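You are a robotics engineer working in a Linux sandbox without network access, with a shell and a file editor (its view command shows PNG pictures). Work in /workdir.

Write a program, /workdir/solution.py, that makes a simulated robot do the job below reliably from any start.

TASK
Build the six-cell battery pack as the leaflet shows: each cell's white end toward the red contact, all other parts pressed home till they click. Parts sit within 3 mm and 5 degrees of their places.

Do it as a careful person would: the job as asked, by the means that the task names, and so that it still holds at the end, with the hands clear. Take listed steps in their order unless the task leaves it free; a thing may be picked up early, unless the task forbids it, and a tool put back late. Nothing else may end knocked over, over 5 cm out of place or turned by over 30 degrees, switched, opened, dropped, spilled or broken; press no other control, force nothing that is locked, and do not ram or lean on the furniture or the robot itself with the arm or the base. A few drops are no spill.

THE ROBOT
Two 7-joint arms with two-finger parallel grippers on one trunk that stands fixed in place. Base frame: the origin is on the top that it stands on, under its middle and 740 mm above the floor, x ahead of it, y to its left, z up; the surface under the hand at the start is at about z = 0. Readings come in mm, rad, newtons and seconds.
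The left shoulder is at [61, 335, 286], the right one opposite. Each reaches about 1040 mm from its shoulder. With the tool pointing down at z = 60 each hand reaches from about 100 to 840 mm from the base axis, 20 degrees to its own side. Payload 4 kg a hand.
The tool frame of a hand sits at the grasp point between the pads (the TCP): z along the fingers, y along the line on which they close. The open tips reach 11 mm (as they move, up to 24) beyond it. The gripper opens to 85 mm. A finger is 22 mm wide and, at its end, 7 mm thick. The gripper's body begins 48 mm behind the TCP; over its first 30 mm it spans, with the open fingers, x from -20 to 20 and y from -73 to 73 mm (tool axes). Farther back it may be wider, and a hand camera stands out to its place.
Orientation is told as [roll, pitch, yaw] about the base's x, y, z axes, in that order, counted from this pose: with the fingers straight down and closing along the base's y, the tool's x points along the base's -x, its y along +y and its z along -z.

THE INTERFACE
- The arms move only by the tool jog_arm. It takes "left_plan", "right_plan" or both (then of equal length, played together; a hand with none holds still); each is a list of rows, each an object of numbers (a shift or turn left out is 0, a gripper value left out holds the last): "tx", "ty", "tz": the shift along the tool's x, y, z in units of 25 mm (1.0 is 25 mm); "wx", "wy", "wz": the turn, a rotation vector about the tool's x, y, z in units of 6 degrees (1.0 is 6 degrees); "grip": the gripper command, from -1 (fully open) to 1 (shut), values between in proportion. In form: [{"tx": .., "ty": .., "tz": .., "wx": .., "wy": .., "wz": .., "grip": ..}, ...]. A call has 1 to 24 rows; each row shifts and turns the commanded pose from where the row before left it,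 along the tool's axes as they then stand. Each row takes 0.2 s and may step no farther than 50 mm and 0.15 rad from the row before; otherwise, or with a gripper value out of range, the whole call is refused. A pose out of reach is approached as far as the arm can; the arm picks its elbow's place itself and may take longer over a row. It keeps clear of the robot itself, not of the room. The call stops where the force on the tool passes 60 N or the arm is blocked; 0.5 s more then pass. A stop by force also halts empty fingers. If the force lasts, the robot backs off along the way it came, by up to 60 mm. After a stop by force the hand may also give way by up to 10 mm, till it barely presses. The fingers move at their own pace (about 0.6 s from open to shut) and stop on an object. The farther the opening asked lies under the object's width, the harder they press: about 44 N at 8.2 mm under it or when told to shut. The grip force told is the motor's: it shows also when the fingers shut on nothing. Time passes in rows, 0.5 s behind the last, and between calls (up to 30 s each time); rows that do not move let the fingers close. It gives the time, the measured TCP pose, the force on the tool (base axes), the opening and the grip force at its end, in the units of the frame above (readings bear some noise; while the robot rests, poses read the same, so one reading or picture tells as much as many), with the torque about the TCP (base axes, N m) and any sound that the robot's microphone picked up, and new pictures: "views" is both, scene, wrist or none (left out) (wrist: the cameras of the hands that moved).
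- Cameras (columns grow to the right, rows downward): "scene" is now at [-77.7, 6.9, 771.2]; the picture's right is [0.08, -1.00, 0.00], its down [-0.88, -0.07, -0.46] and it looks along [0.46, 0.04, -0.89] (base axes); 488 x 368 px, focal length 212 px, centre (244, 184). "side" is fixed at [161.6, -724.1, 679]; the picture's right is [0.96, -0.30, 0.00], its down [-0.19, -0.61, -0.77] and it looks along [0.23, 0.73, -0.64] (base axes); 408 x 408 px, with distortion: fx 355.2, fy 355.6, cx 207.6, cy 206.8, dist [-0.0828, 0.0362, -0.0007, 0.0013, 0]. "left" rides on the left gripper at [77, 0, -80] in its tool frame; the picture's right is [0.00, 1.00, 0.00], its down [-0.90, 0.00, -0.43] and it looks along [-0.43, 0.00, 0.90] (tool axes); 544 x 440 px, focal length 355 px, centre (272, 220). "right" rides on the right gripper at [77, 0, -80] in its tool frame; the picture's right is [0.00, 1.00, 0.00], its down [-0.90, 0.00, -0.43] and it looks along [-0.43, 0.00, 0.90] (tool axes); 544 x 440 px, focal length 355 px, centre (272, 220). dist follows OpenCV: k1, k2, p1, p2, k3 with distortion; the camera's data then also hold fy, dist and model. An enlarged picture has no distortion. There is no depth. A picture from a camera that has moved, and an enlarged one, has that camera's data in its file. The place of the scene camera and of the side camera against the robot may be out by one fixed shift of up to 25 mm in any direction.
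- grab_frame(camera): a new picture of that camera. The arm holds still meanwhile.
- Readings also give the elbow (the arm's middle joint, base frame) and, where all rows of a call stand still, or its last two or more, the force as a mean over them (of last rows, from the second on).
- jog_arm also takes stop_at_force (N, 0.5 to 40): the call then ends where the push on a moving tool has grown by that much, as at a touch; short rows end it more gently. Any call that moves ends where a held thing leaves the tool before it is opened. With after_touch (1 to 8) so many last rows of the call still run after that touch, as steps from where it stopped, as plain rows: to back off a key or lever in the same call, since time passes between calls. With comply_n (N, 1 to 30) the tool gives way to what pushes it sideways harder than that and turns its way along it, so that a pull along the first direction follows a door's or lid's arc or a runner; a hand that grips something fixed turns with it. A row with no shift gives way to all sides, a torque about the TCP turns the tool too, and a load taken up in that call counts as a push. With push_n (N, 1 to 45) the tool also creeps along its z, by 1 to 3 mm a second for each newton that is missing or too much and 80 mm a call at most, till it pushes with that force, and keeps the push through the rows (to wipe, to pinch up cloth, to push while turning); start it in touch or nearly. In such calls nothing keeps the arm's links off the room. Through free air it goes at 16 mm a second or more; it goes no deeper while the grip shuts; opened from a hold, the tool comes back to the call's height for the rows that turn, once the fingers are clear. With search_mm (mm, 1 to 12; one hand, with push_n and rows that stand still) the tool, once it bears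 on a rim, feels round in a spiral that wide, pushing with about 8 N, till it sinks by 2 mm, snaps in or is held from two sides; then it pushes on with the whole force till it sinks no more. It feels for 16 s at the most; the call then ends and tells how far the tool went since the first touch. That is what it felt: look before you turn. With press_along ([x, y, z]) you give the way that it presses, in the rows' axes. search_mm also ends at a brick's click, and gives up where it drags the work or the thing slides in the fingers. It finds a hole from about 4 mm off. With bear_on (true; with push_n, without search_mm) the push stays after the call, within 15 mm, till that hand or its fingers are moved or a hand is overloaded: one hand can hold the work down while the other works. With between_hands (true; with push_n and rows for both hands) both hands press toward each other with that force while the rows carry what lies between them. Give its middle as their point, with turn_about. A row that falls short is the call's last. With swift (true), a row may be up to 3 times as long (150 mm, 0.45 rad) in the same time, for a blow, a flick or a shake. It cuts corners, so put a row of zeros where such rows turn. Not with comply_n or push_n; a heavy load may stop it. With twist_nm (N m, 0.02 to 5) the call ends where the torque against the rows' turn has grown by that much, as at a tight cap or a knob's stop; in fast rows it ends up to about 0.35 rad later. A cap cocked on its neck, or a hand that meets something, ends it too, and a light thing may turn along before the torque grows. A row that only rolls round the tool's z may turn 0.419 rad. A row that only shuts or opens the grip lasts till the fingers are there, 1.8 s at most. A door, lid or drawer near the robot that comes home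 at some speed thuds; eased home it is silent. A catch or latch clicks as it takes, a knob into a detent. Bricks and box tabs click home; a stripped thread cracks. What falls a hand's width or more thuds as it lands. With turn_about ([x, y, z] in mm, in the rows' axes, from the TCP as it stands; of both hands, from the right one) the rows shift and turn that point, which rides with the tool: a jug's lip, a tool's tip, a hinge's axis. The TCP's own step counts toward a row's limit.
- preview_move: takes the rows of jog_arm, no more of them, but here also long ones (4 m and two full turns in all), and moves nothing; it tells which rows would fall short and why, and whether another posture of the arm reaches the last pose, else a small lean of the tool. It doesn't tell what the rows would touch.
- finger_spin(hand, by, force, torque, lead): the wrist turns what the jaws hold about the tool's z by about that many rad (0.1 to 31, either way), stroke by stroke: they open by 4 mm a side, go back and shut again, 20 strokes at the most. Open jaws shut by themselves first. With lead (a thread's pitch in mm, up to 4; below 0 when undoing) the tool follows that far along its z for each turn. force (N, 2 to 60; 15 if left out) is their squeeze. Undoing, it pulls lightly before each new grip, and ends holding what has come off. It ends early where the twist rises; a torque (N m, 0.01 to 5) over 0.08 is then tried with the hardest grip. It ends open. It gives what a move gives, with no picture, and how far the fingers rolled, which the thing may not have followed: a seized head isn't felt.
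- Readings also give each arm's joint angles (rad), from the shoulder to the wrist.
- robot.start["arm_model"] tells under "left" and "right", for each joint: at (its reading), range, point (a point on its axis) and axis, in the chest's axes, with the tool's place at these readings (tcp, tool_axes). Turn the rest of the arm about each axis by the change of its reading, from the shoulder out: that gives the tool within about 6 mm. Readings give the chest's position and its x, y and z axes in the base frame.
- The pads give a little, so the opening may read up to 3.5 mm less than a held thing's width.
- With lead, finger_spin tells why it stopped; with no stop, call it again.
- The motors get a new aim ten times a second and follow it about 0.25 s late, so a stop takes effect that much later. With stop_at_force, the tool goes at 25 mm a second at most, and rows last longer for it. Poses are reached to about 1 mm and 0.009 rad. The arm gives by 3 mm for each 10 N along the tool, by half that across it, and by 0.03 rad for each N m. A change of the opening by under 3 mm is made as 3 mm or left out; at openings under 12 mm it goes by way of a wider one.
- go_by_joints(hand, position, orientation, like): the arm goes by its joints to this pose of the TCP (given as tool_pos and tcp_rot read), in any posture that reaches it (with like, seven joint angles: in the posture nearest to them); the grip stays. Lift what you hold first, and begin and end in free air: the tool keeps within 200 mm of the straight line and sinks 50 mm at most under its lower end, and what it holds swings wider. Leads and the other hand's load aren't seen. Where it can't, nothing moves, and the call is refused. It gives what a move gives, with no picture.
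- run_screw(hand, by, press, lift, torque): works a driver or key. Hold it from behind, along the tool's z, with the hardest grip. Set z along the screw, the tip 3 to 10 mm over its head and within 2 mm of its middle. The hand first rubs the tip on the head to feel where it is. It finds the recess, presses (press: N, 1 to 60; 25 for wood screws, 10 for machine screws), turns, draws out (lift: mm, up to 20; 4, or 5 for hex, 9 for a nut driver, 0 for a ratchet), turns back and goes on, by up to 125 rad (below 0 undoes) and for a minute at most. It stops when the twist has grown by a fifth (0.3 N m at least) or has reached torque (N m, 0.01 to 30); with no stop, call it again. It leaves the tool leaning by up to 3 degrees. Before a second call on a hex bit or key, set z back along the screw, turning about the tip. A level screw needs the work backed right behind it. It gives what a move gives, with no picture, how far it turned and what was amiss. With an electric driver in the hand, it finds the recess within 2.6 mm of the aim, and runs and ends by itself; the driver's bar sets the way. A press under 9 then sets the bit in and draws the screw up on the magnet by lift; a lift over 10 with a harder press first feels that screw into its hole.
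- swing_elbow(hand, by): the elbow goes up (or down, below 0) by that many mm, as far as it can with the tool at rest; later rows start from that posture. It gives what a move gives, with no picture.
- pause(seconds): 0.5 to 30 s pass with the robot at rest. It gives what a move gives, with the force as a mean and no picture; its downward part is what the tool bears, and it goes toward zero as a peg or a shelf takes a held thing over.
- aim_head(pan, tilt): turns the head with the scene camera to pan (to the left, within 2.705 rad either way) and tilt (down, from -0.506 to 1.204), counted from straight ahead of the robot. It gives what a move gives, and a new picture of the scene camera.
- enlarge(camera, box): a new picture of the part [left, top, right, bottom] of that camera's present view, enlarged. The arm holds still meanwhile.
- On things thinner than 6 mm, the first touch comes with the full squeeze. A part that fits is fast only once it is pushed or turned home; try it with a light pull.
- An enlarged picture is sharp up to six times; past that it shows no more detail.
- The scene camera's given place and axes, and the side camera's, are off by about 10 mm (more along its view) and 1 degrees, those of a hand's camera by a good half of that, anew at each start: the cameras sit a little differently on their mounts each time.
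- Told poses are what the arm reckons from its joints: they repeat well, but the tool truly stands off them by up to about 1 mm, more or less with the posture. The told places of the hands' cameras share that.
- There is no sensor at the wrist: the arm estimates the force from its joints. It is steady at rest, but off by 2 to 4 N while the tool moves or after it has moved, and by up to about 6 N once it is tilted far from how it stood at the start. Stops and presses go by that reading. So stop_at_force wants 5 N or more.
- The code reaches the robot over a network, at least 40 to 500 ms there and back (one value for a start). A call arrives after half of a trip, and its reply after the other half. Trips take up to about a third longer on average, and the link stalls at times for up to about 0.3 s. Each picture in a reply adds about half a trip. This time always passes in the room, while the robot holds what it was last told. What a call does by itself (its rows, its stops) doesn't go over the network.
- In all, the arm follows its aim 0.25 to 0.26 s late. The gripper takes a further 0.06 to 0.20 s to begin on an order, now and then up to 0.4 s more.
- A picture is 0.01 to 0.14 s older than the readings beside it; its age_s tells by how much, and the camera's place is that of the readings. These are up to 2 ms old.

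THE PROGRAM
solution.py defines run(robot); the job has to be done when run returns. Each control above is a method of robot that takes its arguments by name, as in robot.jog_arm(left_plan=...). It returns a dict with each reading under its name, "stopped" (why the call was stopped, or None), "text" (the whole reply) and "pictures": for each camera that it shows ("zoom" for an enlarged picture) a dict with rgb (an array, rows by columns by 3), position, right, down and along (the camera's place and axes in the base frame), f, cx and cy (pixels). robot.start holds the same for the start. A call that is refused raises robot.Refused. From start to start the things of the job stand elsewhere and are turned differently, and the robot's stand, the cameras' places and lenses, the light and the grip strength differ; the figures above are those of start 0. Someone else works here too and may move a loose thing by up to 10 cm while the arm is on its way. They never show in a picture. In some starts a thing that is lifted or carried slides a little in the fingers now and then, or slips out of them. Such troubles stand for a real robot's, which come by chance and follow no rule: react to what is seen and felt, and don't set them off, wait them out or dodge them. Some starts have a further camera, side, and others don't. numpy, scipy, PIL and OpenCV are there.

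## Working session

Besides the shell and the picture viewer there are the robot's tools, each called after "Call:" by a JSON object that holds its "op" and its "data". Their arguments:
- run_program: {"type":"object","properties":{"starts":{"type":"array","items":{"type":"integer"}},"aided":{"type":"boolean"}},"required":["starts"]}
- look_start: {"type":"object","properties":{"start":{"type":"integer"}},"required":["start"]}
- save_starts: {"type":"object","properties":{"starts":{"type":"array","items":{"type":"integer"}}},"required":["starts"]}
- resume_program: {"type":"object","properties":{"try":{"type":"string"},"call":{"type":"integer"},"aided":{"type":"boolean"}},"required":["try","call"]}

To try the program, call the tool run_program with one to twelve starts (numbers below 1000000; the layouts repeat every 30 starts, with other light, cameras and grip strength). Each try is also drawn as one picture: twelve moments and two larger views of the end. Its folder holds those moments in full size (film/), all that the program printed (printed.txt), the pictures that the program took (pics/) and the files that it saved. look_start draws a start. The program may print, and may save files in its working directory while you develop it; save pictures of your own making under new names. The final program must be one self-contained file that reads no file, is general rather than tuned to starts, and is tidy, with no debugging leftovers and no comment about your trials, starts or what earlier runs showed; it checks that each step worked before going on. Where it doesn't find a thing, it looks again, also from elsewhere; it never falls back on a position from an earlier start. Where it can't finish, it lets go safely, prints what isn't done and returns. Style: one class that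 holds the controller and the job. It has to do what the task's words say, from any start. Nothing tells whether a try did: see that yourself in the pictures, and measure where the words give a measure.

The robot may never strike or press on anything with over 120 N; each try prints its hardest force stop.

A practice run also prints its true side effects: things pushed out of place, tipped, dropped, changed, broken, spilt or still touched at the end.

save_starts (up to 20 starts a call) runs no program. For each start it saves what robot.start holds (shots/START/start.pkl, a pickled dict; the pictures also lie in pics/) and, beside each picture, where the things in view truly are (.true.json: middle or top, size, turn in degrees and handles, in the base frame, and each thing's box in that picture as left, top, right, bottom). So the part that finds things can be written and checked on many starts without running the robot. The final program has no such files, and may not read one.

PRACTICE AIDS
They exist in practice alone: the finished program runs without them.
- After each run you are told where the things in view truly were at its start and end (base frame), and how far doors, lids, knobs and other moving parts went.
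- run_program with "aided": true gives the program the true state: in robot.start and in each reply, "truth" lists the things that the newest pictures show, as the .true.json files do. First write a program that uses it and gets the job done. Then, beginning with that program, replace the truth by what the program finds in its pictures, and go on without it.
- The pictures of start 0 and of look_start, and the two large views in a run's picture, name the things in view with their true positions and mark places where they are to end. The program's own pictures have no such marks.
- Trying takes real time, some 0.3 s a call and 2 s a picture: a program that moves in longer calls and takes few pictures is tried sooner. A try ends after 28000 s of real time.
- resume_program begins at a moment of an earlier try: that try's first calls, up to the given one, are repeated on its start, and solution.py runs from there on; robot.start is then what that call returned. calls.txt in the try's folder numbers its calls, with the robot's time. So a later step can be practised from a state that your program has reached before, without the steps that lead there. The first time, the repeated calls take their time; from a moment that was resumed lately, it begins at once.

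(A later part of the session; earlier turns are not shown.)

```bash
cd /workdir && cat src/d_arm.py src/e_plan.py src/b_things.py
```

```text
# --------------------------------------------------------------------------
# The arms: their joints with the elbow up, and straight paths as rows for jog_arm
# --------------------------------------------------------------------------

SIDE = {"left": 1, "right": -1}
SHOULDER = {hand: np.array([60.0, 330.0 * side, 285.8]) for hand, side in SIDE.items()}
UPPER_ARM, FOREARM, WRIST_TO_TCP = 420.8, 314.4, 309.5
JOINT_RANGE = np.array([(-1.3, -0.2, 0, 0.8, -2.6, -1.7, -2.7), (1.1, 1.1, 0, 2.35, 2.8, 1.9, 2.8)])
LEVERS = np.array([27, 27, 17, 23, 13, 17, 5])


def tool_poses(hand, angles):
    """The poses of the tool for a stack of joint angles."""
    side, poses = SIDE[hand], np.eye(4)
    offsets = SHOULDER[hand], 0 * Z, 11.7 * side * Y, UPPER_ARM * Z - 12.8 * side * Y, FOREARM * Z, 0 * Z, 0 * Z
    for offset, axis, angle in zip(offsets, (-side * Z, Y, side * Z, Y, side * Z, Y, side * Z), np.transpose(angles)):
        poses = poses @ stack(angle[:, None] * axis, offset)
    return poses @ shift(WRIST_TO_TCP * Z) @ spin(Z, 180)


def span_of(hand, poses):
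    """The line from the shoulder to the wrist, and its length."""
    line = poses[..., :3, 3] - WRIST_TO_TCP * poses[..., :3, 2] - SHOULDER[hand]
    return line, np.linalg.norm(line, axis=-1)


def postures(hand, poses):
    """Joint angles that reach the poses with the elbow at its highest, with the wrist bent one way and the other."""
    def corner(a, b, opposite):
        return np.arccos(np.clip((a ** 2 + b ** 2 - opposite ** 2) / (2 * a * b), -1, 1))
    side, (line, span) = SIDE[hand], span_of(hand, poses)
    heading = np.arctan2(line[..., 1], line[..., 0])
    lean = np.arccos(line[..., 2] / span) - corner(UPPER_ARM, span, FOREARM)
    elbow = np.pi - corner(UPPER_ARM, FOREARM, span)
    across = unit(np.cross(Z, line))
    along = np.sin(lean + elbow)[..., None] * np.cross(across, Z) + np.cos(lean + elbow)[..., None] * Z
    local = np.stack([np.cross(across, along), across, along], axis=-2) @ poses[..., :3, :3]
    return np.stack([np.stack([
        -side * heading, lean, 0 * lean, elbow, side * np.arctan2(way * local[..., 1, 2], way * local[..., 0, 2]),
        way * np.arccos(np.clip(local[..., 2, 2], -1, 1)), side * np.arctan2(-way * local[..., 2, 1], way * local[..., 2, 0])
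    ], axis=-1) for way in (1, -1)])


def within_limits(angles):
    return np.all((angles >= JOINT_RANGE[0] - 0.3) & (angles <= JOINT_RANGE[1] + 0.1))


def raised_ways(start, end):
    """Series of joint angles from one posture to another, straight or by a raised arm, the quickest first."""
    def stop(share, lift):
        angles = start + share * (end - start)
        return angles + lift * np.array([0, -1, 0, 0, 0, np.cos(angles[4]), 0])
    found = [np.array([start, *(stop(share, lift) for share in shares), end]) for lift in (0.15, 0.3, 0.5, 0.75)
             for shares in ([0.5], [0.1], [0.9], [0.2, 0.8], [0, 0.7], [0.3, 1], [0, 1])]
    found = [way for way in found if within_limits(way[1:-1])]
    return sorted([np.array([start, end]), *found], key=lambda way: np.sum(0.5 + np.abs(np.diff(way, axis=0)).max(axis=1)))


def roaming_way(start, end, free, random):
    """A way found by growing chains of free legs from both ends till they meet; None if they don't."""
    def nearest(chains, angles):
        return min(chains, key=lambda chain: np.abs(chain[-1] - angles) @ LEVERS)
    trees = [[start]], [[end]]
    for side in [0, 1] * 1500:
        aim = random.uniform(*JOINT_RANGE)
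        chain = nearest(trees[side], aim)
        step = chain[-1] + (aim - chain[-1]) * random.uniform(0, 0.5) + random.normal(size=7) * (1, 1, 0, 1, 2, 2, 0) / 6
        if within_limits(step) and free(chain[-1], step):
            trees[side].append(chain + [step])
            other = nearest(trees[1 - side], step)
            if free(step, other[-1]):
                chain = (chain + [step] + other[::-1])[::1 - 2 * side]
                kept = [0]
                while kept[-1] < len(chain) - 1:
                    kept.append(next((k for k in range(len(chain) - 1, kept[-1] + 1, -1)
                                      if free(chain[kept[-1]], chain[k])), kept[-1] + 1))
                return np.array(chain)[kept]
    return None


def low_ways(hand, start, end):
    """Series of joint angles that keep the tool over the straight line and near the bench, the lowest first."""
    ends, moving = tool_poses(hand, np.array([start, end]))[:, :3, 3], [0, 1, 3]
    if tool_poses(hand, np.linspace(start, end, 12))[:, 2, 3].max() < ends[:, 2].max() + 30:
        yield np.array([start, end])
    count = 3 + int(np.abs(end - start).max() / 0.7)
    for height in range(int(ends[:, 2].mean()), 220, 25):
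        way, places = np.linspace(start, end, count), np.linspace(*ends, count)[1:-1] * (1, 1, 0) + height * Z
        for _ in range(6):
            at, *moved_to = (tool_poses(hand, way[1:-1] + step)[:, :3, 3] for step in (0, *np.eye(7)[moving] / 100))
            steps = np.linalg.solve(100 * (np.stack(moved_to, axis=2) - at[..., None]), (places - at)[..., None])
            way[1:-1, moving] += np.clip(steps[..., 0], -0.3, 0.3)
        if np.abs(places - at).max() < 5 and within_limits(way[1:-1]):
            yield way


def sweep(hand, start, end):
    """Tool poses, close together, on the straight way of the joints."""
    count = int(np.abs(end - start) @ LEVERS) + 3
    return tool_poses(hand, np.linspace(start, end, count))


def glide(start, goal, stride=45.0, swerve=0.14):
    """Poses along a straight line, the tool turning the short way."""
    way, vector = goal[:3, 3] - start[:3, 3], rotvec(inv(start) @ goal)
    count = int(np.ceil(max(np.linalg.norm(way) / stride, np.linalg.norm(vector) / swerve, 1)))
    shares = np.arange(1, count + 1)[:, None] / count
    return list(stack(0 * shares * Z, shares * way) @ start @ stack(shares * vector, 0 * Z))


def as_rows(path):
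    rows = []
    for a, b in zip(path, path[1:]):
        step = inv(a) @ b
        values = np.r_[step[:3, 3] / 25, np.degrees(rotvec(step)) / 6]
        rows.append(dict(zip(("tx", "ty", "tz", "wx", "wy", "wz"), map(float, values))))
    return rows


def grip_value(opening):
    return float(np.clip(1 - opening / 42.6, -1, 1))


# --------------------------------------------------------------------------
# Room for the hand, and the ways to grip a thing. Costs: lower is better, infinite is out of the question.
# --------------------------------------------------------------------------

ROUGH = 8


def solids_of(form, pose):
    """The convex pieces of a shape in the outer frame: their planes and their bounds."""
    back = inv(pose)
    return [(planes @ back, corners.min(axis=0), corners.max(axis=0))
            for planes, corners in zip(form.planes, (apply(pose, solid) for solid in form.solids))]


def room(form, poses, solids, most=10.0):
    """For each pose of a shape, the least distance (up to `most`) from its skin to the solids."""
    poses, skin = np.reshape(poses, (-1, 4, 4)), form.skin
    gaps, reach = np.full(len(poses), float(most)), np.tile(skin.radii + most, len(poses))
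    middles = np.ascontiguousarray(apply(poses, skin.middles).reshape(-1, 3).T)
    lows, highs = middles - reach, middles + reach
    least, greatest = lows.min(axis=1, initial=np.inf), highs.max(axis=1, initial=-np.inf)
    for planes, low, high in solids:
        if all(low < greatest) and all(high > least):
            near = np.flatnonzero(np.all((lows < high[:, None]) & (highs > low[:, None]), axis=0))
            near = near[-depth_in(planes, middles[:, near].T) < reach[near]]
            pose, patch = np.divmod(near, len(skin.radii))
            distances = -depth_in(planes, apply(poses[pose], skin.points[patch])) - skin.give[patch]
            np.minimum.at(gaps, pose, distances.min(axis=1))
    return gaps


def headroom(form, poses):
    """For each pose of a shape, the height of its lowest point."""
    points, give = form.skin.points.reshape(-1, 3), form.skin.give.ravel()
    return (poses[..., 2, :3] @ points.T - give).min(axis=-1) + poses[..., 2, 3]


def open_for(width):
    return max(width + 6.5, 13.0)


def gripping_room(width, tools, solids):
    """Room for a hand that comes in open and shuts on something of this width, or lets go of it and leaves."""
    gaps = room(hand_shape(open_for(width)), tools, solids, 3)
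    for form, back in ((hand_shape(width), 0), (hand_shape(open_for(width)), 15), (hand_shape(open_for(width)), 40)):
        free = gaps > -3
        gaps[free] = np.minimum(gaps[free], room(form, behind(tools[free], back), solids, 3))
    return gaps


def gap_cost(gaps, least):
    return np.where(gaps < least, np.inf, 0.9 * (3 - gaps))


def ramp(value, easy, limit):
    share = np.maximum((value - easy) / (limit - easy), 0)
    return np.where(share > 1, np.inf, 4 * share ** 2)


def posture(hand, poses):
    """The better joint angles for each pose, and their cost."""
    angles, span = postures(hand, poses), span_of(hand, poses)[1]
    swivel, bend, roll = np.moveaxis(np.abs(angles[..., 4:]), -1, 0)
    costs = ramp(swivel, 1.8, 2.8) + ramp(bend, 0.5, 0.22) + ramp(bend, 1.6, 1.95) + ramp(roll, 2.4, 2.9)
    rank = np.minimum(costs, 20) + 0.01 * swivel + 20 * (np.maximum(swivel, roll) > 3.04)
    return (np.where((rank[0] < rank[1])[..., None], *angles),
            costs.min(axis=0) + ramp(span, 300, 252) + ramp(span, 620, 722))


def strain(hand, poses):
    return posture(hand, poses)[1]


@functools.lru_cache(None)
def grips_on(sort, faces):
    """Tool poses, in the thing's frame, that pinch these faces, and their costs. On a round thing only that
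    counts which the pads cover on both sides of its axis."""
    counts = np.clip(faces.size * (1 - faces.closing) / 0.4, 1, 28).astype(int)
    spots = grid(*[((np.arange(n) + 0.5) / n - 0.5) * size for n, size in zip(counts, faces.size)])
    patch = np.prod(faces.size) / faces.width / len(spots)
    poses, costs = [], []
    for angle in range(0, 360, 15):
        axes = spin(faces.closing, angle) @ tool((0, 0, 0), faces.closing, np.roll(faces.closing, 1))
        across, deep = np.abs(axes[:3, :3].T[[0, 2]]) @ faces.size / 2
        side = np.arange(0, min(across + 8, 70), np.clip(across / 8, 1, 6))
        tips = grid(np.r_[-side[:0:-1], side], deep - 0.8 * np.arange(-3, (2 * deep - 2) / 0.8))
        tips = tips[tips[:, 1] < 25 - deep]
        covered = True
        for points in [spots] if sort.axis is None else [spots, spots * (2 * sort.axis - 1)]:
            x, z = np.abs(points @ axes[:3, 0] - tips[:, :1]), points @ axes[:3, 2] - tips[:, 1:]
            covered &= np.hypot(np.maximum(x - 8, 0), np.maximum(z + 3, 0)) < 3
        firm = covered.sum(axis=1) * patch > 0.4 * faces.enough
        tips, covered = tips[firm], covered[firm]
        hold = covered.sum(axis=1) * patch / faces.enough
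        off_middle = faces.middle + covered @ spots / covered.sum(axis=1)[:, None] - sort.shape.middle
        costs.append(-4 * np.log(np.minimum(hold, 1)) + 3 * np.linalg.norm(off_middle, axis=1) / sort.shape.radius
                     + 0.03 * np.abs(tips[:, 0]) + 0.5 * (angle % 90 > 0))
        origins = np.column_stack([tips[:, 0], np.zeros(len(tips)), tips[:, 1] - tip_reach(faces.width)])
        poses.append(shift(faces.middle) @ axes @ stack(0 * origins, origins))
    poses, costs = np.vstack(poses), np.concatenate(costs)
    return np.vstack([poses, poses @ spin(Z, 180)]), np.r_[costs, costs]


def exact_grips(sort, pose):
    """Groups of grips square to the faces of a thing: its pose, their width, the grips and their costs."""
    for angle, faces in itertools.product([0] if sort.axis is None else (0, 15, -15, 30, -30), sort.pinches):
        grips, costs = grips_on(sort, faces)
        yield pose @ spin(sort.axis, angle) if angle else pose, faces.width, grips, costs + abs(angle) / 30


def rough_grips(sort, pose):
    """The same for grips from any side that shut on a thing askew, good only to lift it out of a tight spot."""
    middle = apply(pose, sort.shape.middle)
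    options = grid((0, 4, -4, 8, -8), np.arange(0, 7, 0.75), (0, 4, -4, 8, -8), (0, 15, -15, 30, -30), (0, 180))
    aside, deep, roll, pitch, flip = options.T
    tips = stack(np.radians(roll[:, None]) * X, np.column_stack([aside, 0 * aside, -deep]))
    tips = tips @ stack(np.radians(180 + pitch[:, None]) * Y, 0 * Z) @ stack(np.radians(flip[:, None]) * Z, 0 * Z)
    for yaw in range(0, 180, 10):
        axes = shift(middle) @ spin(Z, yaw)
        span = apply(inv(axes) @ pose, sort.shape.corners)[:, 1]
        width = float(np.ceil(np.ptp(span)))
        cover = deep - np.abs(np.sin(np.radians(roll))) * width / 2
        if width < 72:
            tools = axes @ shift((span.min() + span.max()) / 2 * Y) @ behind(tips, tip_reach(width))
            yield pose, width, inv(pose) @ tools, ROUGH + ramp(cover, 2.5, -0.6) + (np.abs(aside) + np.abs(roll)) / 4


def grazing(sort, width, grips):
    """The cost of the hand's coming near the thing anywhere but on the pinched faces."""
    gaps = room(hand_shape(width + 4), grips, solids_of(sort.shape, np.eye(4)), 3)
    return np.where(gaps < 0.3, np.inf, 4 * np.maximum(1.8 - gaps, 0))


def hands_room(giver, taker):
    """Room between two hands on one thing; each is a width and its grips in the thing's frame."""
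    (width, grip), (other_width, grips) = giver, taker
    gaps = gripping_room(other_width, grips, solids_of(hand_shape(width), grip))
    return np.minimum(gaps, room(hand_shape(other_width), grips, solids_of(hand_shape(open_for(width)), grip), 3))


@functools.lru_cache(None)
def meeting_places():
    """Frames in the air before the trunk where a thing may change hands, and their costs."""
    options = grid(range(240, 420, 40), range(-160, 200, 80), (80, 130), range(-75, 90, 15), (-15, 0, 15))
    poses = np.array([shift(x, y, z) @ spin(Z, yaw) @ spin(X, lean) for x, y, z, yaw, lean in options])
    return poses, np.square((options - (300, 0, 80, 0, 0)) / (150, 250, 70, 70, 25)).sum(axis=1)


def canonical(sort, pose, leeway=1):
    """The pose made exactly level if it nearly is; a round thing is turned about its axis till its y is level."""
    middle, axes = apply(pose, sort.shape.middle), pose[:3, :3]
    if sort.axis is not None:
        level = np.cross(Z, axes @ sort.axis)
        if np.linalg.norm(level) > 0.1:
            pose = pose @ turn(sort.axis * np.arctan2(unit(level) @ axes @ np.cross(sort.axis, Y), level @ axes[:, 1]
                                                      / np.linalg.norm(level)))
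    steepest = pose[:3, np.argmax(np.abs(pose[2, :3]))]
    lean = swing(steepest * np.sign(steepest[2]), Z)
    nearly = np.linalg.norm(lean) < leeway * np.clip(1.2 / sort.shape.radius, 0.015, 0.07)
    return turn(lean, middle) @ pose if nearly else pose


# --------------------------------------------------------------------------
# The things of the job, each in its own frame
# --------------------------------------------------------------------------

UNSEEN, MAT, WOOD, ORANGE, RED, BLUE, YELLOW, GREEN, PCB, WHITE, GREY, BLACK, METAL, PAPER, TAKEN = range(15)


def tray_shape():
    """Tray in its wooden jig: x toward the red end, z from the bench."""
    def wall(outer, inner, ends, foot, top):
        rim = inner + np.sign(outer - inner)
        return np.array([(u, v, z) for v in ends for u, z in
                         ((outer, foot), (outer, top), (rim, top), (inner, top - 1), (inner, foot))], float)
    swap, flip = [1, 0, 2], np.array([-1, 1, 1])
    ribs = [block(xs, pm(1.5, 6.3), (13, 21), top=1) for xs in ((20, 32.8), (39.2, 52), (92, 104.8))]
    stops = mirrored([block((111.1, 113.6), (13, 24), (13, 21), top=1)], Y)
    socket = mirrored([wall(12.3, 9.9, pm(3.45, 119.5), 13, 19)[:, swap]], Y) + [
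        wall(125.3, 122.95, pm(12.3), 13, 19), wall(113.7, 116.05, pm(12.3), 13, 19)]
    end = [wall(140, 137, pm(27), 10, 22), lathe([(5.5, 13), (5.5, 32.2)], 24) + 131 * X]
    tray = [block(pm(139), pm(29), (10, 13))] + mirrored([wall(30, 27, pm(140), 10, 22)[:, swap]], Y)
    jig = mirrored([block((116.5, 140), (30.5, 40.5), (10, 17)), block((140.5, 150.5), (6.5, 40.5), (10, 17))], X, Y)
    return shape(2.5, {GREY: tray + mirrored(end, X) + mirrored(ribs, X, Y),
                       WOOD: jig + [block(pm(155), pm(46), (0, 10))], RED: stops, YELLOW: socket,
                       BLUE: [s * flip for s in stops], WHITE: [s * flip for s in socket]},
                 {BLACK: mirrored([lathe([(2.8, 32.2), (2.8, 32.26)], 24) + 131 * X], X)})


def bridge_shape(paint):
    wings = mirrored([block(pm(2.7), (1.6, 26.2), (-4.5, 9.5), top=0.8)], Y)
    return shape(1.2, {paint: wings + [block(pm(2.7), pm(26.2), (-9.5, -4.5), bottom=0.8)]},
                 {METAL: mirrored([block(pm(2.76), (12.4, 22.4), (-5.5, 4.5))], Y)})


def cell_shape():
    body, band = (lathe(profile)[:, [2, 0, 1]] for profile in
                  ([(8.3, -32.5), (9.1, -31.7), (9.1, 22.5)], [(9.1, 22.5), (9.1, 31.7), (8.3, 32.5)]))
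    return shape(1.5, {GREEN: [body], WHITE: [band]})


def lid_shape():
    def label(x, length, width):
        return block(pm(length, x), pm(width), (13, 13.06))
    return shape(2.5, {GREY: [block(pm(140), pm(30), (0, 13))]},
                 {WHITE: [label(-68, 42, 17)], YELLOW: [label(68, 42, 11)],
                  METAL: [label(0, 14.9, 4.9), label(-131, 2.9, 2.9), label(131, 2.9, 2.9)]})


def rack_shape():
    cradles = [block(pm(5, x), pm(1.5, y + side), (8, 13))
               for x in (-70, -22, 22, 70) for y in (-48, 0, 48) for side in (-10.5, 10.5)]
    return shape(4.0, {WOOD: [block(pm(90), pm(68), (0, 8))] + cradles})


def leaflet_shape():
    """A card tent, known by the foot of its front and the mat round it."""
    def across(section):
        return np.array([(x, y, z) for x in pm(210) for y, z in section], float)
    apron = [block(pm(250), (-122, -97), (0, 0.1))] + mirrored([block((211, 250), (-97, -50), (0, 0.1))], X)
    form = shape(8.0, {UNSEEN: [across([(-96.5, 0), (96.5, 0), (0, 265)])]},
                 {PAPER: [across([(-96.6, 0), (-96.4, 0), (-67.5, 80)])], MAT: apron})
    shown = form.paints != UNSEEN
    form.spots, form.normals, form.paints = form.spots[shown], form.normals[shown], form.paints[shown]
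    form.middle, form.area = np.array([0, -93.0, 10]), form.area * shown.mean()
    return form


UPRIGHT = [np.eye(4)]
LYING = [spin(Y, 90), spin(Y, -90)]
HALF_TURN = [np.eye(4), spin(Z, 180)]


def pinch(closing, xs, ys, zs, enough):
    """Two opposite faces of a box that the pads may take; `enough` mm2 of them make a firm hold."""
    low, high = np.array([xs, ys, zs], float).T
    return Record(closing=closing, middle=(low + high) / 2, size=high - low, width=(high - low) @ closing, enough=enough)


def kind(name, form, paint, rests=UPRIGHT, heights=(0,), guises=UPRIGHT, axis=None, pinches=(), tops=(), clicks=True):
    """`rests` are the ways it may lie and `heights` the levels it may lie on. `guises` are turns that leave it
    looking much the same, `axis` is that of a round thing, and `tops` are the places to press it home by."""
    return Record(name=name, shape=form, paint=paint, rests=rests, heights=heights, guises=guises, axis=axis,
                  pinches=pinches, tops=tops, clicks=clicks)


def bridge_kind(name, paint):
    box = pm(2.7), pm(26.2), pm(9.5)
    return kind(name, bridge_shape(paint), paint, LYING, guises=[np.eye(4), spin(X, 180)], tops=[9.5 * Z],
                pinches=[pinch(X, *box, 170), pinch(Y, *box, 70), pinch(Z, *box, 110)])


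def fuse_kind(name, paint):
    box = pm(3), pm(9.5), pm(9.5)
    return kind(name, shape(0.8, {paint: [block(*box, 0.8, 0.8)]}), paint, LYING, guises=[np.eye(4), spin(X, 90)],
                tops=[9.5 * Z], pinches=[pinch(X, *box, 150), pinch(Y, *box, 60), pinch(Z, *box, 60)])


def board_kind():
    sheet, connector = (pm(1.1), pm(110), (0, 13)), (pm(4), pm(14), (8, 25))
    form = shape(1.2, {PCB: [block(*sheet)], BLACK: [block(*connector, top=1.2)]},
                 {WOOD: [block(pm(2.2), pm(9.5), (25, 25.3))]}, 40)
    return kind("board", form, PCB, LYING + UPRIGHT, (0, 8.3), guises=[np.eye(4), spin(Y, 180, 6.5 * Z)], tops=[25 * Z],
                pinches=[pinch(X, *connector, 200), pinch(Y, *connector, 70), pinch(Z, *sheet, 90)])


def pin_kind():
    head, shaft = lathe([(6.5, 0), (6.5, 7.2), (5.7, 8)]), lathe([(1.5, -12), (2.5, -11), (2.5, 0)], 24)
    return kind("pin", shape(0.7, {ORANGE: [head, shaft]}), ORANGE, LYING[:1], axis=Z, tops=[8 * Z],
                guises=[np.eye(4), spin(X, 180, -2 * Z)],
                pinches=[pinch(Y, pm(2.5), pm(6.5), (0, 7.2), 32), pinch(X, pm(6.5), pm(2.5), (0, 7.2), 32),
                         pinch(Y, pm(3), pm(2.5), (-11, 0), 45)])


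TRAY = kind("tray", tray_shape(), GREY, guises=HALF_TURN)
BLOCK = kind("contact block", shape(4.0, {WOOD: [block(pm(80), pm(68), (0, 16))]}), WOOD)
HOLDER = kind("board holder", shape(4.0, {WOOD: [block(pm(120), pm(18), (0, 12))]}), WOOD)
RACK = kind("cell rack", rack_shape(), WOOD)
RAIL = kind("rail", shape(6.0, {ORANGE: [block(pm(272), pm(7.5), (0, 18))]}), ORANGE)
LEAFLET = kind("leaflet", leaflet_shape(), WHITE)
TRUNK = kind("trunk", shape(20.0, {UNSEEN: [lathe([(47, 0), (47, 22)], 12), block(pm(24), pm(24), (0, 740))] + [
    lathe([(49, 0), (49, 340)], 12) + (60, y, 0) for y in (330, -330)]}), UNSEEN)

RED_BRIDGE, BLUE_BRIDGE = bridge_kind("red bridge", RED), bridge_kind("blue bridge", BLUE)
WHITE_BRIDGE = bridge_kind("white bridge", WHITE)
FUSE, SWITCH = fuse_kind("yellow fuse", YELLOW), fuse_kind("thermal switch", WHITE)
BOARD, PIN = board_kind(), pin_kind()
CELL = kind("cell", cell_shape(), GREEN, UPRIGHT, (8,), HALF_TURN, X, [pinch(Y, pm(31), pm(9.1), pm(3.2), 95)],
            [9.1 * Z], clicks=False)
LID = kind("lid", lid_shape(), GREY, guises=HALF_TURN, pinches=[pinch(Y, pm(140), pm(30), (0, 13), 220)],
           tops=[(x, 0, 13) for x in (40, -100, 100)])


def leaflet_steps():
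    """The leaflet's steps in order: a kind of part, and the equally good poses it may have in the tray."""
    def step(sort, place, turns=(0, 180)):
        return sort, np.array([shift(place) @ spin(Z, angle) for angle in turns])
    return [step(RED_BRIDGE, (108, 0, 22.5)), step(BLUE_BRIDGE, (-108, 0, 22.5)),
            *[step(WHITE_BRIDGE, (x, 0, 22.5)) for x in (36, -36)],
            *[step(CELL, (x, y, 22.1), [0]) for y in (17.4, -17.4) for x in (72, 0, -72)],
            step(BOARD, (0, 0, 18), (90, 270)),
            step(SWITCH, (-119.5, 0, 22.5)), step(FUSE, (119.5, 0, 22.5)),
            step(LID, (0, 0, 22), [0]),
            *[step(PIN, (x, 0, 35), range(0, 360, 30)) for x in (131, -131)]]


# --------------------------------------------------------------------------
# The hand, in its tool frame
# --------------------------------------------------------------------------

def tip_reach(opening):
    """How far the finger tips stand beyond the TCP: they ride on 57.5 mm links."""
    return np.sqrt(57.5 ** 2 - (opening / 2 - 5.7) ** 2) - 33.0


@functools.lru_cache(None)
def pads_shape(opening):
    tip = tip_reach(opening)
    outline = [(side * (6 + 5 * np.cos(a)), tip - 5 + 5 * np.sin(a))
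               for side in (1, -1) for a in np.linspace(0, np.pi / 2, 7)] + [(11, tip - 37.5), (-11, tip - 37.5)]
    layers = [np.array([(x, opening / 2 + y, z) for x, z in outline for y in ys]) for ys in ((-0.3, 1.15), (1.16, 6.1))]
    return shape(1.0, {GREY: mirrored(layers[:1], Y)}, {GREY: mirrored(layers[1:], Y)})


def finger_pieces(opening):
    """Pad, the link behind it and the linkage above, for both fingers."""
    half, tip = opening / 2, tip_reach(opening)

    def piece(width, outline):
        return np.array([(x, y, z) for x in pm(width) for y, z in outline], float)
    wide = max(64, half + 31)
    return mirrored([
        block(pm(11), (half, half + 7), (tip - 37.5, tip)),
        piece(7.5, [(half + 7, tip - 5), (half + 13.5, tip - 6), (half + 31, tip - 48), (half + 7, tip - 48)]),
        piece(20, [(half + 1, tip - 39), (half + 14, tip - 39), (half + 31, tip - 47), (wide, -62), (wide, -100),
                   (0, -100), (0, -66)])], Y)


@functools.lru_cache(None)
def hand_shape(opening):
    """Fingers, body, wrist and camera; the farther from the tips, the more room they want."""
    camera = np.array([(x, y, z) for x, z in ((89, -74), (65, -85), (100, -98), (76, -109)) for y in pm(46)], float)
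    bracket = np.array([(x, y, z) for x, z in ((95, -98), (70, -95), (30, -140), (45, -165)) for y in pm(18)], float)
    form = bulk(finger_pieces(opening) + [lathe([(39, -155), (39, -92), (24, -66)], 8),
                                          lathe([(49, -355), (49, -155)], 8), camera, bracket])
    steps = (4, 4, 8, 8, 18, 18, 30, 35, 18, 35)
    points = np.vstack([np.vstack([piece, hull_edges(piece, ConvexHull(piece), step)[:, 0]])
                        for piece, step in zip(form.solids, steps)])
    form.skin = skin_of(points, np.interp(points[:, 2], (-250, -70, -10), (15, 4, 0)))
    return form


@functools.lru_cache(None)
def fingers_shape(opening):
    return bulk(finger_pieces(opening))
```

```bash
cd /workdir && cat src/c_see.py src/c_tint.py; sed -n 283,292p src/f_job.py
```

```text
# --------------------------------------------------------------------------
# Seeing: pictures, and shapes fitted to their edges
# --------------------------------------------------------------------------

MOUNT = frame(np.array([[0, 1, 0], [-0.9028, 0, -0.4301], [-0.4301, 0, 0.9028]]).T, (77.0, 0, -80.5))
FINE = (2.2, 1.4, 0.9, 0.6, 0.4, 0.4)


def make_view(picture, correction=np.eye(4)):
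    u, _, v = np.linalg.svd(np.column_stack([picture[k] for k in ("right", "down", "along")]))
    return Record(pose=frame(u @ v, picture["position"]) @ correction, f=picture["f"], rgb=picture["rgb"],
                  centre=np.array([picture["cx"], picture["cy"]]) - 0.5, size=np.array(picture["rgb"].shape[1::-1]),
                  screens=[], cache={})


def project(view, points):
    local = apply(inv(view.pose), points)
    return local[..., :2] / np.maximum(local[..., 2:], 1.0) * view.f + view.centre


def on_level(view, pixels, height):
    """Where the rays through these pixels meet a level plane."""
    flat = (np.asarray(pixels) - view.centre) / view.f
    rays = np.concatenate([flat, np.ones_like(flat[..., :1])], axis=-1) @ view.pose[:3, :3].T
    return view.pose[:3, 3] + rays * (height - view.pose[2, 3]) / np.minimum(rays[..., 2:], -1e-3)


def in_picture(view, pixels, margin=3):
    return np.all((pixels >= margin) & (pixels <= view.size - 1 - margin), axis=-1)


def sample(image, pixels):
    pixels = np.asarray(pixels, np.float32)
    return cv2.remap(image, pixels[..., 0], pixels[..., 1], cv2.INTER_LINEAR, borderMode=cv2.BORDER_REPLICATE)


def smoothed(view, blur):
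    """The picture on a scale on which the grain is alike in light and dark."""
    blur = round(2 ** (round(2 * np.log2(blur)) / 2), 2)
    if blur not in view.cache:
        view.cache[blur] = cv2.GaussianBlur(16 * np.sqrt(view.rgb.astype(np.float32) + 8), (0, 0), blur)
    return view.cache[blur]


def visible_edges(thing, pose, view, screens=()):
    """Indices of the edge samples of a thing that a view should show."""
    eye = view.pose[:3, 3]
    to_eye = apply(inv(pose), eye) - thing.at
    first, second = (np.sum(n * to_eye, axis=1) > 0 for n in (thing.first, thing.second))
    sharp = np.sum(thing.first * thing.second, axis=1) < 0.9
    points = apply(pose, thing.at)
    index = np.flatnonzero(((first != second) | (first & sharp)) & in_picture(view, project(view, points)))
    for screen in ((thing, pose), *screens, *view.screens):
        index = index[~screened(*screen, points[index], eye)]
    return index


def edge_normals(view, points, along):
    pixels = project(view, points)
    tangent = unit(project(view, points + 0.1 * along) - pixels)
    return pixels, np.stack([tangent[..., 1], -tangent[..., 0]], axis=-1)


def find_edges(view, pixels, normals, reach):
    """Offset along each normal to the likeliest picture edge within reach (pixels), and its contrast."""
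    step = max(0.5, reach / 12)
    offsets = np.arange(-np.ceil(reach / step) - 2, np.ceil(reach / step) + 2.5) * step
    image = smoothed(view, max(0.7, step))
    line = pixels[:, None] + offsets[:, None] * normals[:, None]
    side = 1.5 * max(1.0, step) * normals[:, None, ::-1] * (1, -1)
    profile = sum(sample(image, line + k * side) for k in (-1, 0, 1)) / 3
    slope = np.linalg.norm(profile[:, 2:] - profile[:, :-2], axis=2) * max(1.0, 0.5 / step + 0.5) / 2
    middle = slope[:, 1:-1]
    peaks = (middle >= slope[:, 2:]) & (middle > slope[:, :-2]) & (middle > 1.5)
    merit = peaks * np.sqrt(middle) * np.exp(-0.5 * (offsets[2:-2] / (0.6 * reach)) ** 2)
    best, rows = merit.argmax(axis=1), np.arange(len(pixels))
    a, b, c = (slope[rows, best + k] for k in range(3))
    offset = offsets[2:-2][best] + step * np.clip(0.5 * (a - c) / np.minimum(a - 2 * b + c, -1e-6), -1, 1)
    return offset, b * peaks[rows, best]


def fit(thing, pose, views, reaches, slack=(10, 10, 10, 0.5, 0.5, 0.5), screens=(), basis=np.eye(3)):
    """Move a shape onto the edges in the views, searching as far as `reaches` says (mm) in turn.

    `slack` is how far the pose is expected to be out: along and about the axes of `basis`.
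    Gives the pose and the share of the shape's edges that the pictures bear out."""
    things = thing if isinstance(thing, list) else [thing] * len(views)
    total, borne, seen = np.zeros(6), 0.0, 0
    stiffness = np.diag(1 / np.square(np.array(slack, float)))
    pivot = things[0].middle
    for number, reach in enumerate(reaches):
        middle = apply(pose, pivot)
        if number % 2 == 0:
            indices = [visible_edges(t, pose, v, screens) for t, v in zip(things, views)]
        rows, borne, seen = [], 0.0, 0
        for one, view, index in zip(things, views, indices):
            if len(index) < 3:
                continue
            points = apply(pose, one.at[index])
            pixels, normals = edge_normals(view, points, one.along[index] @ pose[:3, :3].T)
            scale = view.f / apply(inv(view.pose), points)[:, 2]
            wide = max(reach * np.median(scale), 1.5)
            offset, contrast = find_edges(view, pixels, normals, wide)
            across = np.column_stack([normals, -np.sum(normals * (pixels - view.centre), axis=1) / view.f])
            across = across @ view.pose[:3, :3].T * scale[:, None]
            jacobian = np.hstack([across @ basis, np.cross(points - middle, across) @ basis])
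            trust = np.minimum(contrast / 5, 1)
            rows.append(np.column_stack([jacobian, offset, trust, np.full(len(index), wide)]))
            borne += np.sum(np.minimum(contrast / 3, 1) * (np.abs(offset) < np.maximum(0.25 * scale, 0.9)))
            seen += len(index)
        if not rows:
            return pose, 0.0
        rows = np.vstack(rows)
        jacobian, offset, trust, wide = rows[:, :6], rows[:, 6], rows[:, 7], rows[:, 8]
        change = np.zeros(6)
        for tight in (0.6, 0.4, 0.3):
            weight = trust / (1 + ((offset - jacobian @ change) / (tight * wide)) ** 2) / np.maximum(wide, 2) ** 2
            weighted = jacobian * weight[:, None]
            change = np.linalg.solve(weighted.T @ jacobian + stiffness, weighted.T @ offset - stiffness @ total)
        total += change
        pose = shift(basis @ change[:3]) @ turn(basis @ change[3:], middle) @ pose
    return pose, borne / max(seen, 1)


def edge_maps(view, blur):
    """Contrast across each of eight directions, levelled so that faint edges count too."""
    key = ("edges", blur)
    if key not in view.cache:
        image = smoothed(view, blur)
        gx, gy = (cv2.Sobel(image, cv2.CV_32F, *order) * (blur / 8) for order in ((1, 0), (0, 1)))
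        xx, yy, xy = (np.sum(a * b, axis=2) for a, b in ((gx, gx), (gy, gy), (gx, gy)))
        strength, angle = np.sqrt(xx + yy), 0.5 * np.arctan2(2 * xy, xx - yy)
        level = strength / (strength + 4)
        view.cache[key] = np.stack([level * np.cos(angle - k * np.pi / 8) ** 8 for k in range(8)])
    return view.cache[key]


def edge_score(view, points, along, blur):
    """Mean contrast under each of a stack of edge sample sets."""
    pixels, normals = edge_normals(view, points, along)
    sector = np.round(np.arctan2(normals[..., 1], normals[..., 0]) * 8 / np.pi).astype(int) % 8
    spot = np.clip(pixels.round().astype(int), 0, view.size - 1)
    return np.mean(edge_maps(view, blur)[sector, spot[..., 1], spot[..., 0]] * in_picture(view, pixels), axis=-1)


def nudged(form, pose, view, screens, reach, basis=np.eye(3)):
    """The two poses, shifted along the x and y of `basis` by up to `reach`, whose edges lie best on the picture's."""
    index = visible_edges(form, pose, view, screens)
    index = index[::len(index) // 200 + 1]
    if len(index) < 5:
        return []
    points, along = apply(pose, form.at[index]), form.along[index] @ pose[:3, :3].T
    offsets = grid(*[np.arange(-reach, reach + 0.1, 0.6)] * 2) @ basis[:, :2].T
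    blur = float(np.clip(round(0.4 * view.f / apply(inv(view.pose), points)[:, 2].mean()), 1, 3))
    offsets = offsets[np.argsort(-edge_score(view, points + offsets[:, None], along, blur))]
    others = offsets[np.linalg.norm(offsets - offsets[0], axis=1) > 1.5]
    return [shift(offset) @ pose for offset in (offsets[0], *others[:1])]


def line_of_sight(view, point):
    """Axes with z from the camera to the point and y across the picture."""
    return tool(point, view.pose[:3, 0], point - view.pose[:3, 3])[:3, :3]


def find_pads(view, pads):
    """Rough pose of the finger pads in a view whose frame is the tool's."""
    index = visible_edges(pads, np.eye(4), view)[::4]
    offsets = grid(*[np.arange(-n, n + 1, step) for n, step in ((14, 1.4), (14, 1.4), (30, 3))]) @ MOUNT[:3, :3].T
    scores = edge_score(view, pads.at[index] + offsets[:, None], pads.along[index], 2.0)
    fits = [fit(pads, shift(offsets[k]), [view], (1.2, 0.8, 0.5, 0.4), (5, 5, 5, 0.01, 0.01, 0.01))
            for k in np.argsort(-scores)[:5]]
    return max(fits, key=lambda found: found[1])


# --------------------------------------------------------------------------
# Finding things by their colours
# --------------------------------------------------------------------------

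def tints(rgb):
    """Log ratios of red and blue to green, and the log of the brightness."""
    log = np.log(cv2.GaussianBlur(rgb.astype(np.float32), (0, 0), 0.8) + 4)
    return np.dstack([log[..., 0] - log[..., 1], log[..., 2] - log[..., 1], log.max(axis=2)])


def mat_tint(views):
    """The tint of the bench's mat, which sets a camera's white balance."""
    seen = np.vstack([tints(view.rgb)[::4, ::4].reshape(-1, 3) for view in views])
    seen = seen[(seen[:, 0] < -0.12) & (seen[:, 1] > seen[:, 0]) & (seen[:, 2] > 3.6)]
    return np.median(seen, axis=0)


def paint_table():
    """The paint for each tint counted from the mat's, in steps of 0.01 from -2."""
    tracks = {MAT: [(-0.03, 0), (0.06, -0.03)], GREY: [(0.3, 0.03), (0.35, -0.04)],
              WOOD: [(0.5, -0.2), (0.63, -0.47), (0.78, -0.9)], ORANGE: [(0.72, -0.24), (0.85, -0.45), (1.05, -1.2)],
              RED: [(0.8, 0.02), (1.45, -0.12), (1.99, -0.3)], BLUE: [(0.1, 0.33), (-0.27, 0.55), (-0.6, 0.8)],
              YELLOW: [(0.45, -0.62), (0.5, -1.4), (0.55, -1.99)], GREEN: [(-0.17, -0.15), (-0.5, -0.22), (-1.2, -0.3)],
              PCB: [(0.02, -0.24), (-0.4, -0.55), (-0.8, -0.8)]}
    distances = []
    for track in tracks.values():
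        line = cv2.polylines(np.ones((400, 400), np.uint8), [np.int32(np.array(track) * 100 + 200)], False, 0)
        distances.append(cv2.distanceTransform(line, cv2.DIST_L2, 5))
    return np.where(np.min(distances, axis=0) < 25, np.array(list(tracks))[np.argmin(distances, axis=0)], UNSEEN)


def reward_table():
    """What it says for a pose that a spot of one paint shows as another."""
    table = np.full((15, 15), -1.0, np.float32)
    table[:, [WOOD, TAKEN]] = -0.5
    table[[WOOD, METAL, PAPER], WOOD + 1:] = -0.2
    for paint, shown in {WHITE: {GREY: 0.4}, GREY: {BLACK: 0.7, WHITE: -0.3}, BLACK: {GREY: 0.6},
                         METAL: {WHITE: 0.6, GREY: 0.6, BLACK: 0.3, MAT: -0.3}, PAPER: {WHITE: 1, GREY: 0.5},
                         GREEN: {PCB: 0.3, WHITE: -0.2, GREY: -0.2}, PCB: {GREEN: 0.5, GREY: -0.2, BLACK: 0},
                         WOOD: {ORANGE: 0.3}, ORANGE: {RED: 0.3}}.items():
        table[paint, list(shown)] = list(shown.values())
    np.fill_diagonal(table, 1)
    table[:, UNSEEN] = table[UNSEEN] = 0
    return table


PAINT_TABLE, REWARD = paint_table().astype(np.uint8), reward_table()


def outline(view, points, margin=0):
    """Mask of the pixels that a convex piece covers, and `margin` pixels round it."""
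    mask, local = np.zeros(view.rgb.shape[:2], np.uint8), apply(inv(view.pose), points)
    ahead, behind = local[local[:, 2] >= 10], local[local[:, 2] < 10, None]
    if len(ahead):
        cut = behind + (ahead - behind) * (10 - behind[..., 2:]) / (ahead - behind)[..., 2:]
        local = np.vstack([ahead, *cut])
        corners = cv2.convexHull((local[:, :2] / local[:, 2:] * view.f + view.centre).round().astype(np.int32))
        cv2.polylines(cv2.fillConvexPoly(mask, corners, 1), [corners], True, 1, 2 * round(margin) + 1)
    return mask > 0


def label(view, mat, hiding):
    """Give each pixel its paint; those behind the `hiding` pieces count as unseen."""
    tint = tints(view.rgb) - mat
    index = np.clip(tint[..., :2] * 100 + 200, 0, 399).astype(int)
    paint, light = PAINT_TABLE[index[..., 1], index[..., 0]], tint[..., 2]
    paint[(paint == GREY) & (light > -0.05)] = WHITE
    paint[((paint == GREY) & (light < -0.9)) | ((paint == WOOD) & (light < -1.05)) | (light < -1.5)] = BLACK
    square = np.ones((3, 3), np.uint8)
    solid = cv2.dilate(paint, square) == cv2.erode(paint, square)
    paint[(cv2.dilate(solid.astype(np.uint8), square) == 0) & (paint != PCB)] = UNSEEN
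    for piece in hiding:
        paint[outline(view, piece, view.f / 120)] = UNSEEN
    paint[[0, -1]] = paint[:, [0, -1]] = UNSEEN
    view.paint = paint


def pixels_per_mm(view, point):
    return view.f / max(apply(inv(view.pose), point)[2], 20.0)


def showing(views, form, pose):
    """The views that show the middle of a thing, or would with a small move."""
    middle = apply(pose, form.middle)
    return [view for view in views
            if in_picture(view, project(view, middle), -0.6 * form.radius * pixels_per_mm(view, middle))]


def strike_out(views, form, pose):
    """Take the pixels that a thing accounts for out of the search for others."""
    for view in views:
        margin = 3.5 * pixels_per_mm(view, apply(pose, form.middle))
        for paint, piece in form.painted:
            own = REWARD[paint] > (-0.3 if paint in (UNSEEN, GREEN) else 0.35)
            own[[UNSEEN, MAT]] = False
            view.paint[outline(view, apply(pose, piece), margin) & own[view.paint]] = TAKEN


def paint_score(form, poses, views, count):
    """For each pose: the area that shows the right paint less that which doesn't, and the area seen."""
    spots, normals, paints = form.spots[:count].astype(np.float32), form.normals[:count], form.paints[:count]
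    spots4 = np.vstack([spots.T, np.ones(len(spots), np.float32)])
    net, seen = np.zeros((2, len(poses)))
    for view in views:
        local = inv(view.pose) @ poses
        middle = local[:, :3, :3] @ form.middle + local[:, :3, 3]
        near = np.flatnonzero(np.all(np.abs(middle[:, :2] * view.f + (view.centre - view.size / 2) * middle[:, 2:])
                                     < view.size / 2 * middle[:, 2:] + form.radius * view.f, axis=1))
        points = local[near, :3].astype(np.float32) @ spots4
        scale = view.f / np.maximum(points[:, 2], 1)
        u, v = (np.clip(points[:, k] * scale + np.float32(view.centre[k] + 0.5), 0, view.size[k] - 1).astype(np.int32)
                for k in (0, 1))
        shown = view.paint[v, u]
        facing = np.maximum(-np.einsum("nij,ni->nj", local[near, :3, :3], unit(middle[near])) @ normals.T, 0)
        net[near] += np.sum(facing * REWARD[paints, shown], axis=1)
        seen[near] += np.sum(facing * (shown > 0), axis=1)
    return net * form.area / len(spots), seen * form.area / len(spots)


def climb(form, poses, views, spread, rounds=14, basis=np.eye(3), floor=-1.5):
    """Improve each pose by shrinking random steps of `spread` along and about the axes of `basis`."""
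    random, tries = np.random.default_rng(0), 24
    for size in np.geomspace(1, 0.06, rounds):
        steps = random.normal(size=(len(poses), tries, 6)) * spread * size * (random.random((1, tries, 6)) < 0.6)
        steps[:, 0] = 0
        steps, trial = steps.reshape(-1, 6), np.repeat(poses, tries, axis=0)
        middle = apply(trial, form.middle[None])[:, 0]
        moves = stack(steps[:, 3:] @ basis.T, middle + steps[:, :3] @ basis.T)
        trial[:, :3, 3] -= middle
        trial = moves @ trial
        trial[:, 2, 3] += np.maximum(floor - apply(trial, form.corners)[..., 2].min(axis=1), 0)
        net = paint_score(form, trial, views, 150 if size > 0.25 else 500)[0].reshape(-1, tries)
        poses = trial.reshape(-1, tries, 4, 4)[np.arange(len(poses)), net.argmax(axis=1)]
    return poses[np.argsort(-net.max(axis=1))]


def likeness(sort, pose, views):
    """How well a pose accounts for the colours, at most 1: its paint inside, and not round it."""
    net, seen = (value[0] for value in paint_score(sort.shape, pose[None], views, 3000))
    stray = ring = 0
    for view in showing(views, sort.shape, pose):
        scale, corners = pixels_per_mm(view, apply(pose, sort.shape.middle)), apply(pose, sort.shape.corners)
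        shown = view.paint[outline(view, corners, 4.5 * scale + 1) & ~outline(view, corners, 1.5 * scale + 1)]
        stray, ring = stray + np.sum(shown == sort.paint), ring + len(shown)
    return net / (seen + 0.12 * sort.shape.area) - stray / max(ring, 1)


def best_fit(sort, starts, views, slack, screens=(), basis=np.eye(3), reaches=FINE):
    """The fit, from several starts, that edges and colours together bear out best."""
    return max((fit(sort.shape, start, views, reaches, slack, screens, basis) for start in starts),
               key=lambda found: found[1] + likeness(sort, found[0], views) / 2)


def fit_together(sort, pose, views, slack, screens):
    """Fit a thing to views that may each be out by a small shift; gives the views as corrected, too."""
    form, views = sort.shape, [Record(**vars(view)) for view in views]
    pose, _ = fit(form, pose, views, FINE, slack, screens)
    for reach in (3, 0):
        for view in views:
            basis = line_of_sight(view, apply(pose, form.middle))
            own, _ = max((fit(form, start, [view], FINE[2:5], (1, 1, 0.3, 1e-5, 1e-5, 1e-5), screens, basis)
                          for start in nudged(form, pose, view, screens, reach, basis) or [pose]), key=lambda found: found[1])
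            view.pose = pose @ inv(own) @ view.pose
        pose, support = fit(form, pose, views, FINE[2:], slack, screens)
    return Record(pose=pose, support=support, views=views, merit=support + likeness(sort, pose, views) / 2)


def borne_out(sort, pose, support, views):
    """Whether edges and colours together show that the thing is there."""
    return support > 0.4 and support + likeness(sort, pose, views) > 0.7


def seeds(sort, views, allowed):
    """Resting poses at all places where the pictures show the thing's paint."""
    form, poses = sort.shape, []
    pitch = np.clip(form.radius / 8, 3, 14)
    turns = np.array([spin(Z, a) for a in np.arange(0, 360, 30 if form.radius < 20 else 12 if form.radius < 60 else 6)])
    for rest, height in itertools.product(sort.rests, sort.heights):
        lying = rest @ shift(-form.middle)
        level = height - apply(lying, form.corners)[:, 2].min()
        places = []
        for view in views:
            _, parts, sizes, _ = cv2.connectedComponentsWithStats(np.uint8(REWARD[sort.paint] > 0.35)[view.paint])
            scale = view.f / (view.pose[2, 3] - level)
            fitting = (sizes[:, 4] > 0.01 * form.area * scale ** 2) & (
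                (sizes[:, 2:4].max(axis=1) < 5 * form.radius * scale) | (form.radius > 60))
            stride = max(1, int(pitch * scale / 2))
            rows, columns = np.nonzero((fitting[parts] & (parts > 0))[::stride, ::stride])
            places.append(on_level(view, np.column_stack([columns, rows]) * stride, level))
        places = np.vstack(places)
        places = np.unique((places[allowed(places), :2] / pitch).round(), axis=0) * pitch
        found = np.tile(turns @ lying, (len(places), 1, 1))
        found[:, :3, 3] += np.repeat(np.column_stack([places, np.full(len(places), level)]), len(turns), axis=0)
        poses.append(found)
    return np.vstack(poses)


def spread_of(sort, may_lean):
    """The first steps of a climb."""
    radius = sort.shape.radius
    step = np.clip(radius / 10, 3, 8)
    return np.array([step, step, *(may_lean * np.array([step, 0.35 if radius < 60 else 0.03, 0.35])), step / radius])


def search(sort, views, allowed, spread, places=5):
    """Poses of a kind of thing at the likeliest places where `allowed` holds, the best first."""
    form, poses, found = sort.shape, seeds(sort, views, allowed), []
    for count, keep in ((30, 4000), (150, 4000)):
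        net = np.concatenate([paint_score(form, part, views, count)[0]
                              for part in np.array_split(poses, len(poses) // 5000 + 1)])
        poses = poses[np.argsort(-net)[:keep]]
    while len(poses) and len(found) < places:
        middles = apply(poses, form.middle[None])[:, 0]
        near = np.linalg.norm(middles - middles[0], axis=1) < np.clip(0.9 * form.radius, 14, 60)
        group, poses = poses[near], poses[~near]
        starts = []
        while len(group) and len(starts) < 5:
            starts.append(group[0])
            group = group[np.einsum("nij,ij->n", group[:, :3, :3], group[0, :3, :3]) < 2.7]
        pose = climb(form, np.array(starts), showing(views, form, starts[0]), spread)[0]
        found.append(max((pose @ guise for guise in sort.guises), key=lambda pose: likeness(sort, pose, views)))
    return sorted(found, key=lambda pose: -likeness(sort, pose, views))


def mat_border(views):
    """Lines round the mat, as planes, and its greatest x and y."""
    seen = []
    for view in views:
        _, parts, sizes, _ = cv2.connectedComponentsWithStats((view.paint == MAT).astype(np.uint8))
        rows, columns = np.nonzero(((sizes[:, 4] > 0.04 * parts.size)[parts] & (parts > 0))[::4, ::4])
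        seen.append(on_level(view, np.column_stack([columns, rows]) * 4, 0)[:, :2])
    hull = ConvexHull(np.vstack(seen))
    return np.insert(hull.equations, 2, 0, axis=1), *hull.max_bound


def contact_side(pose, views, screens):
    """The turn that brings the narrow face of a fuse that has the two contacts to the top; None if unsure."""
    sides = [spin(X, angle) for angle in range(0, 360, 90)]
    spots = grid(np.linspace(-1.6, 1.6, 17), (-7.6, -5, -2.2, 2.2, 5, 7.6), np.linspace(-0.5, 0.5, 6))
    spots = np.column_stack([spots[:, 0], spots[:, 1] + spots[:, 2], np.full(len(spots), 9.5)])
    marks = np.full(4, np.nan)
    for (k, side), view in itertools.product(enumerate(sides), views):
        points, eye = apply(pose @ side, spots), view.pose[:3, 3]
        if unit(eye - points.mean(axis=0)) @ (pose @ side)[:3, 2] > 0.25 and not any(
                screened(*screen, points, eye).any() for screen in screens + view.screens):
            shades = np.log(sample(view.rgb, project(view, points)[None]) + 8.0).reshape(17, 2, 3, 6, 3).mean(axis=3)
            left, right = np.moveaxis(shades[:, :, 1] - (shades[:, :, 0] + shades[:, :, 2]) / 2, 1, 0)
            marks[k] = np.fmax(marks[k], np.sqrt(max(3 * np.mean(left * right), 0)))
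    shown = np.sort(marks[~np.isnan(marks)])
    if len(shown) and shown[-1] > max(0.06, 2 * shown[:-1].max(initial=0)):
        return sides[np.nanargmax(marks)]
    return sides[np.argmax(np.isnan(marks))] if len(shown) == 3 and shown[-1] < 0.03 and np.isnan(marks[::2]).any() else None


def slide_between(form, grip, before, after):
    """How far a held thing has slid along the fingers from one picture of their camera to another; None if it
    no longer looks the same."""
    pose, slides = before.tool @ inv(grip), np.arange(-16, 57) / 4
    shown = np.any([outline(before, apply(pose, solid)) for solid in form.solids], axis=0)
    for screen, place in before.screens:
        shown &= ~np.any([outline(before, apply(place, solid), 3) for solid in screen.solids], axis=0)
    pixels = np.argwhere(shown)[::shown.sum() // 8000 + 1, ::-1]
    if len(pixels) < 100:
        return None
    middle = apply(pose, form.middle)
    moves = project(before, middle + slides[:, None] * before.tool[:3, 2]) - project(before, middle)
    places = (pixels + moves[:, None] - before.centre) * after.f / before.f + after.centre
    match = np.corrcoef(sample(edge_maps(before, 2.0)[4], pixels[None]), sample(edge_maps(after, 2.0)[4], places))[0, 1:]
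    return slides[np.argmax(match)] if match.max() > 0.45 else None
                lost = not found or likeness(sort, found[-1], views) < (0.1 if sort.shape.radius < 60 else -0.3)
                self.things.append(Record(sort=sort, pose=None if lost else found.pop(), lost=lost, home=False))
                if not lost:
                    strike_out(views, sort.shape, self.things[-1].pose)
            if sort is RAIL and not self.the(RAIL).lost and not self.the(TRAY).lost:
                rail = max((self.the(RAIL).pose @ half for half in HALF_TURN),
                           key=lambda pose: pose[:3, 1] @ (pose[:3, 3] - self.the(TRAY).pose[:3, 3]))
                self.border = np.vstack([self.border, np.array([0, 1, 0, 0]) @ inv(rail)])
                tall += [apply(rail, block(pm(272), (near, 500), (0, top))) for near, top in ((35, 120), (170, 275))]
        self.keep_out = solids_of(TRUNK.shape, np.eye(4)) + solids_of(bulk(tall), np.eye(4))
```

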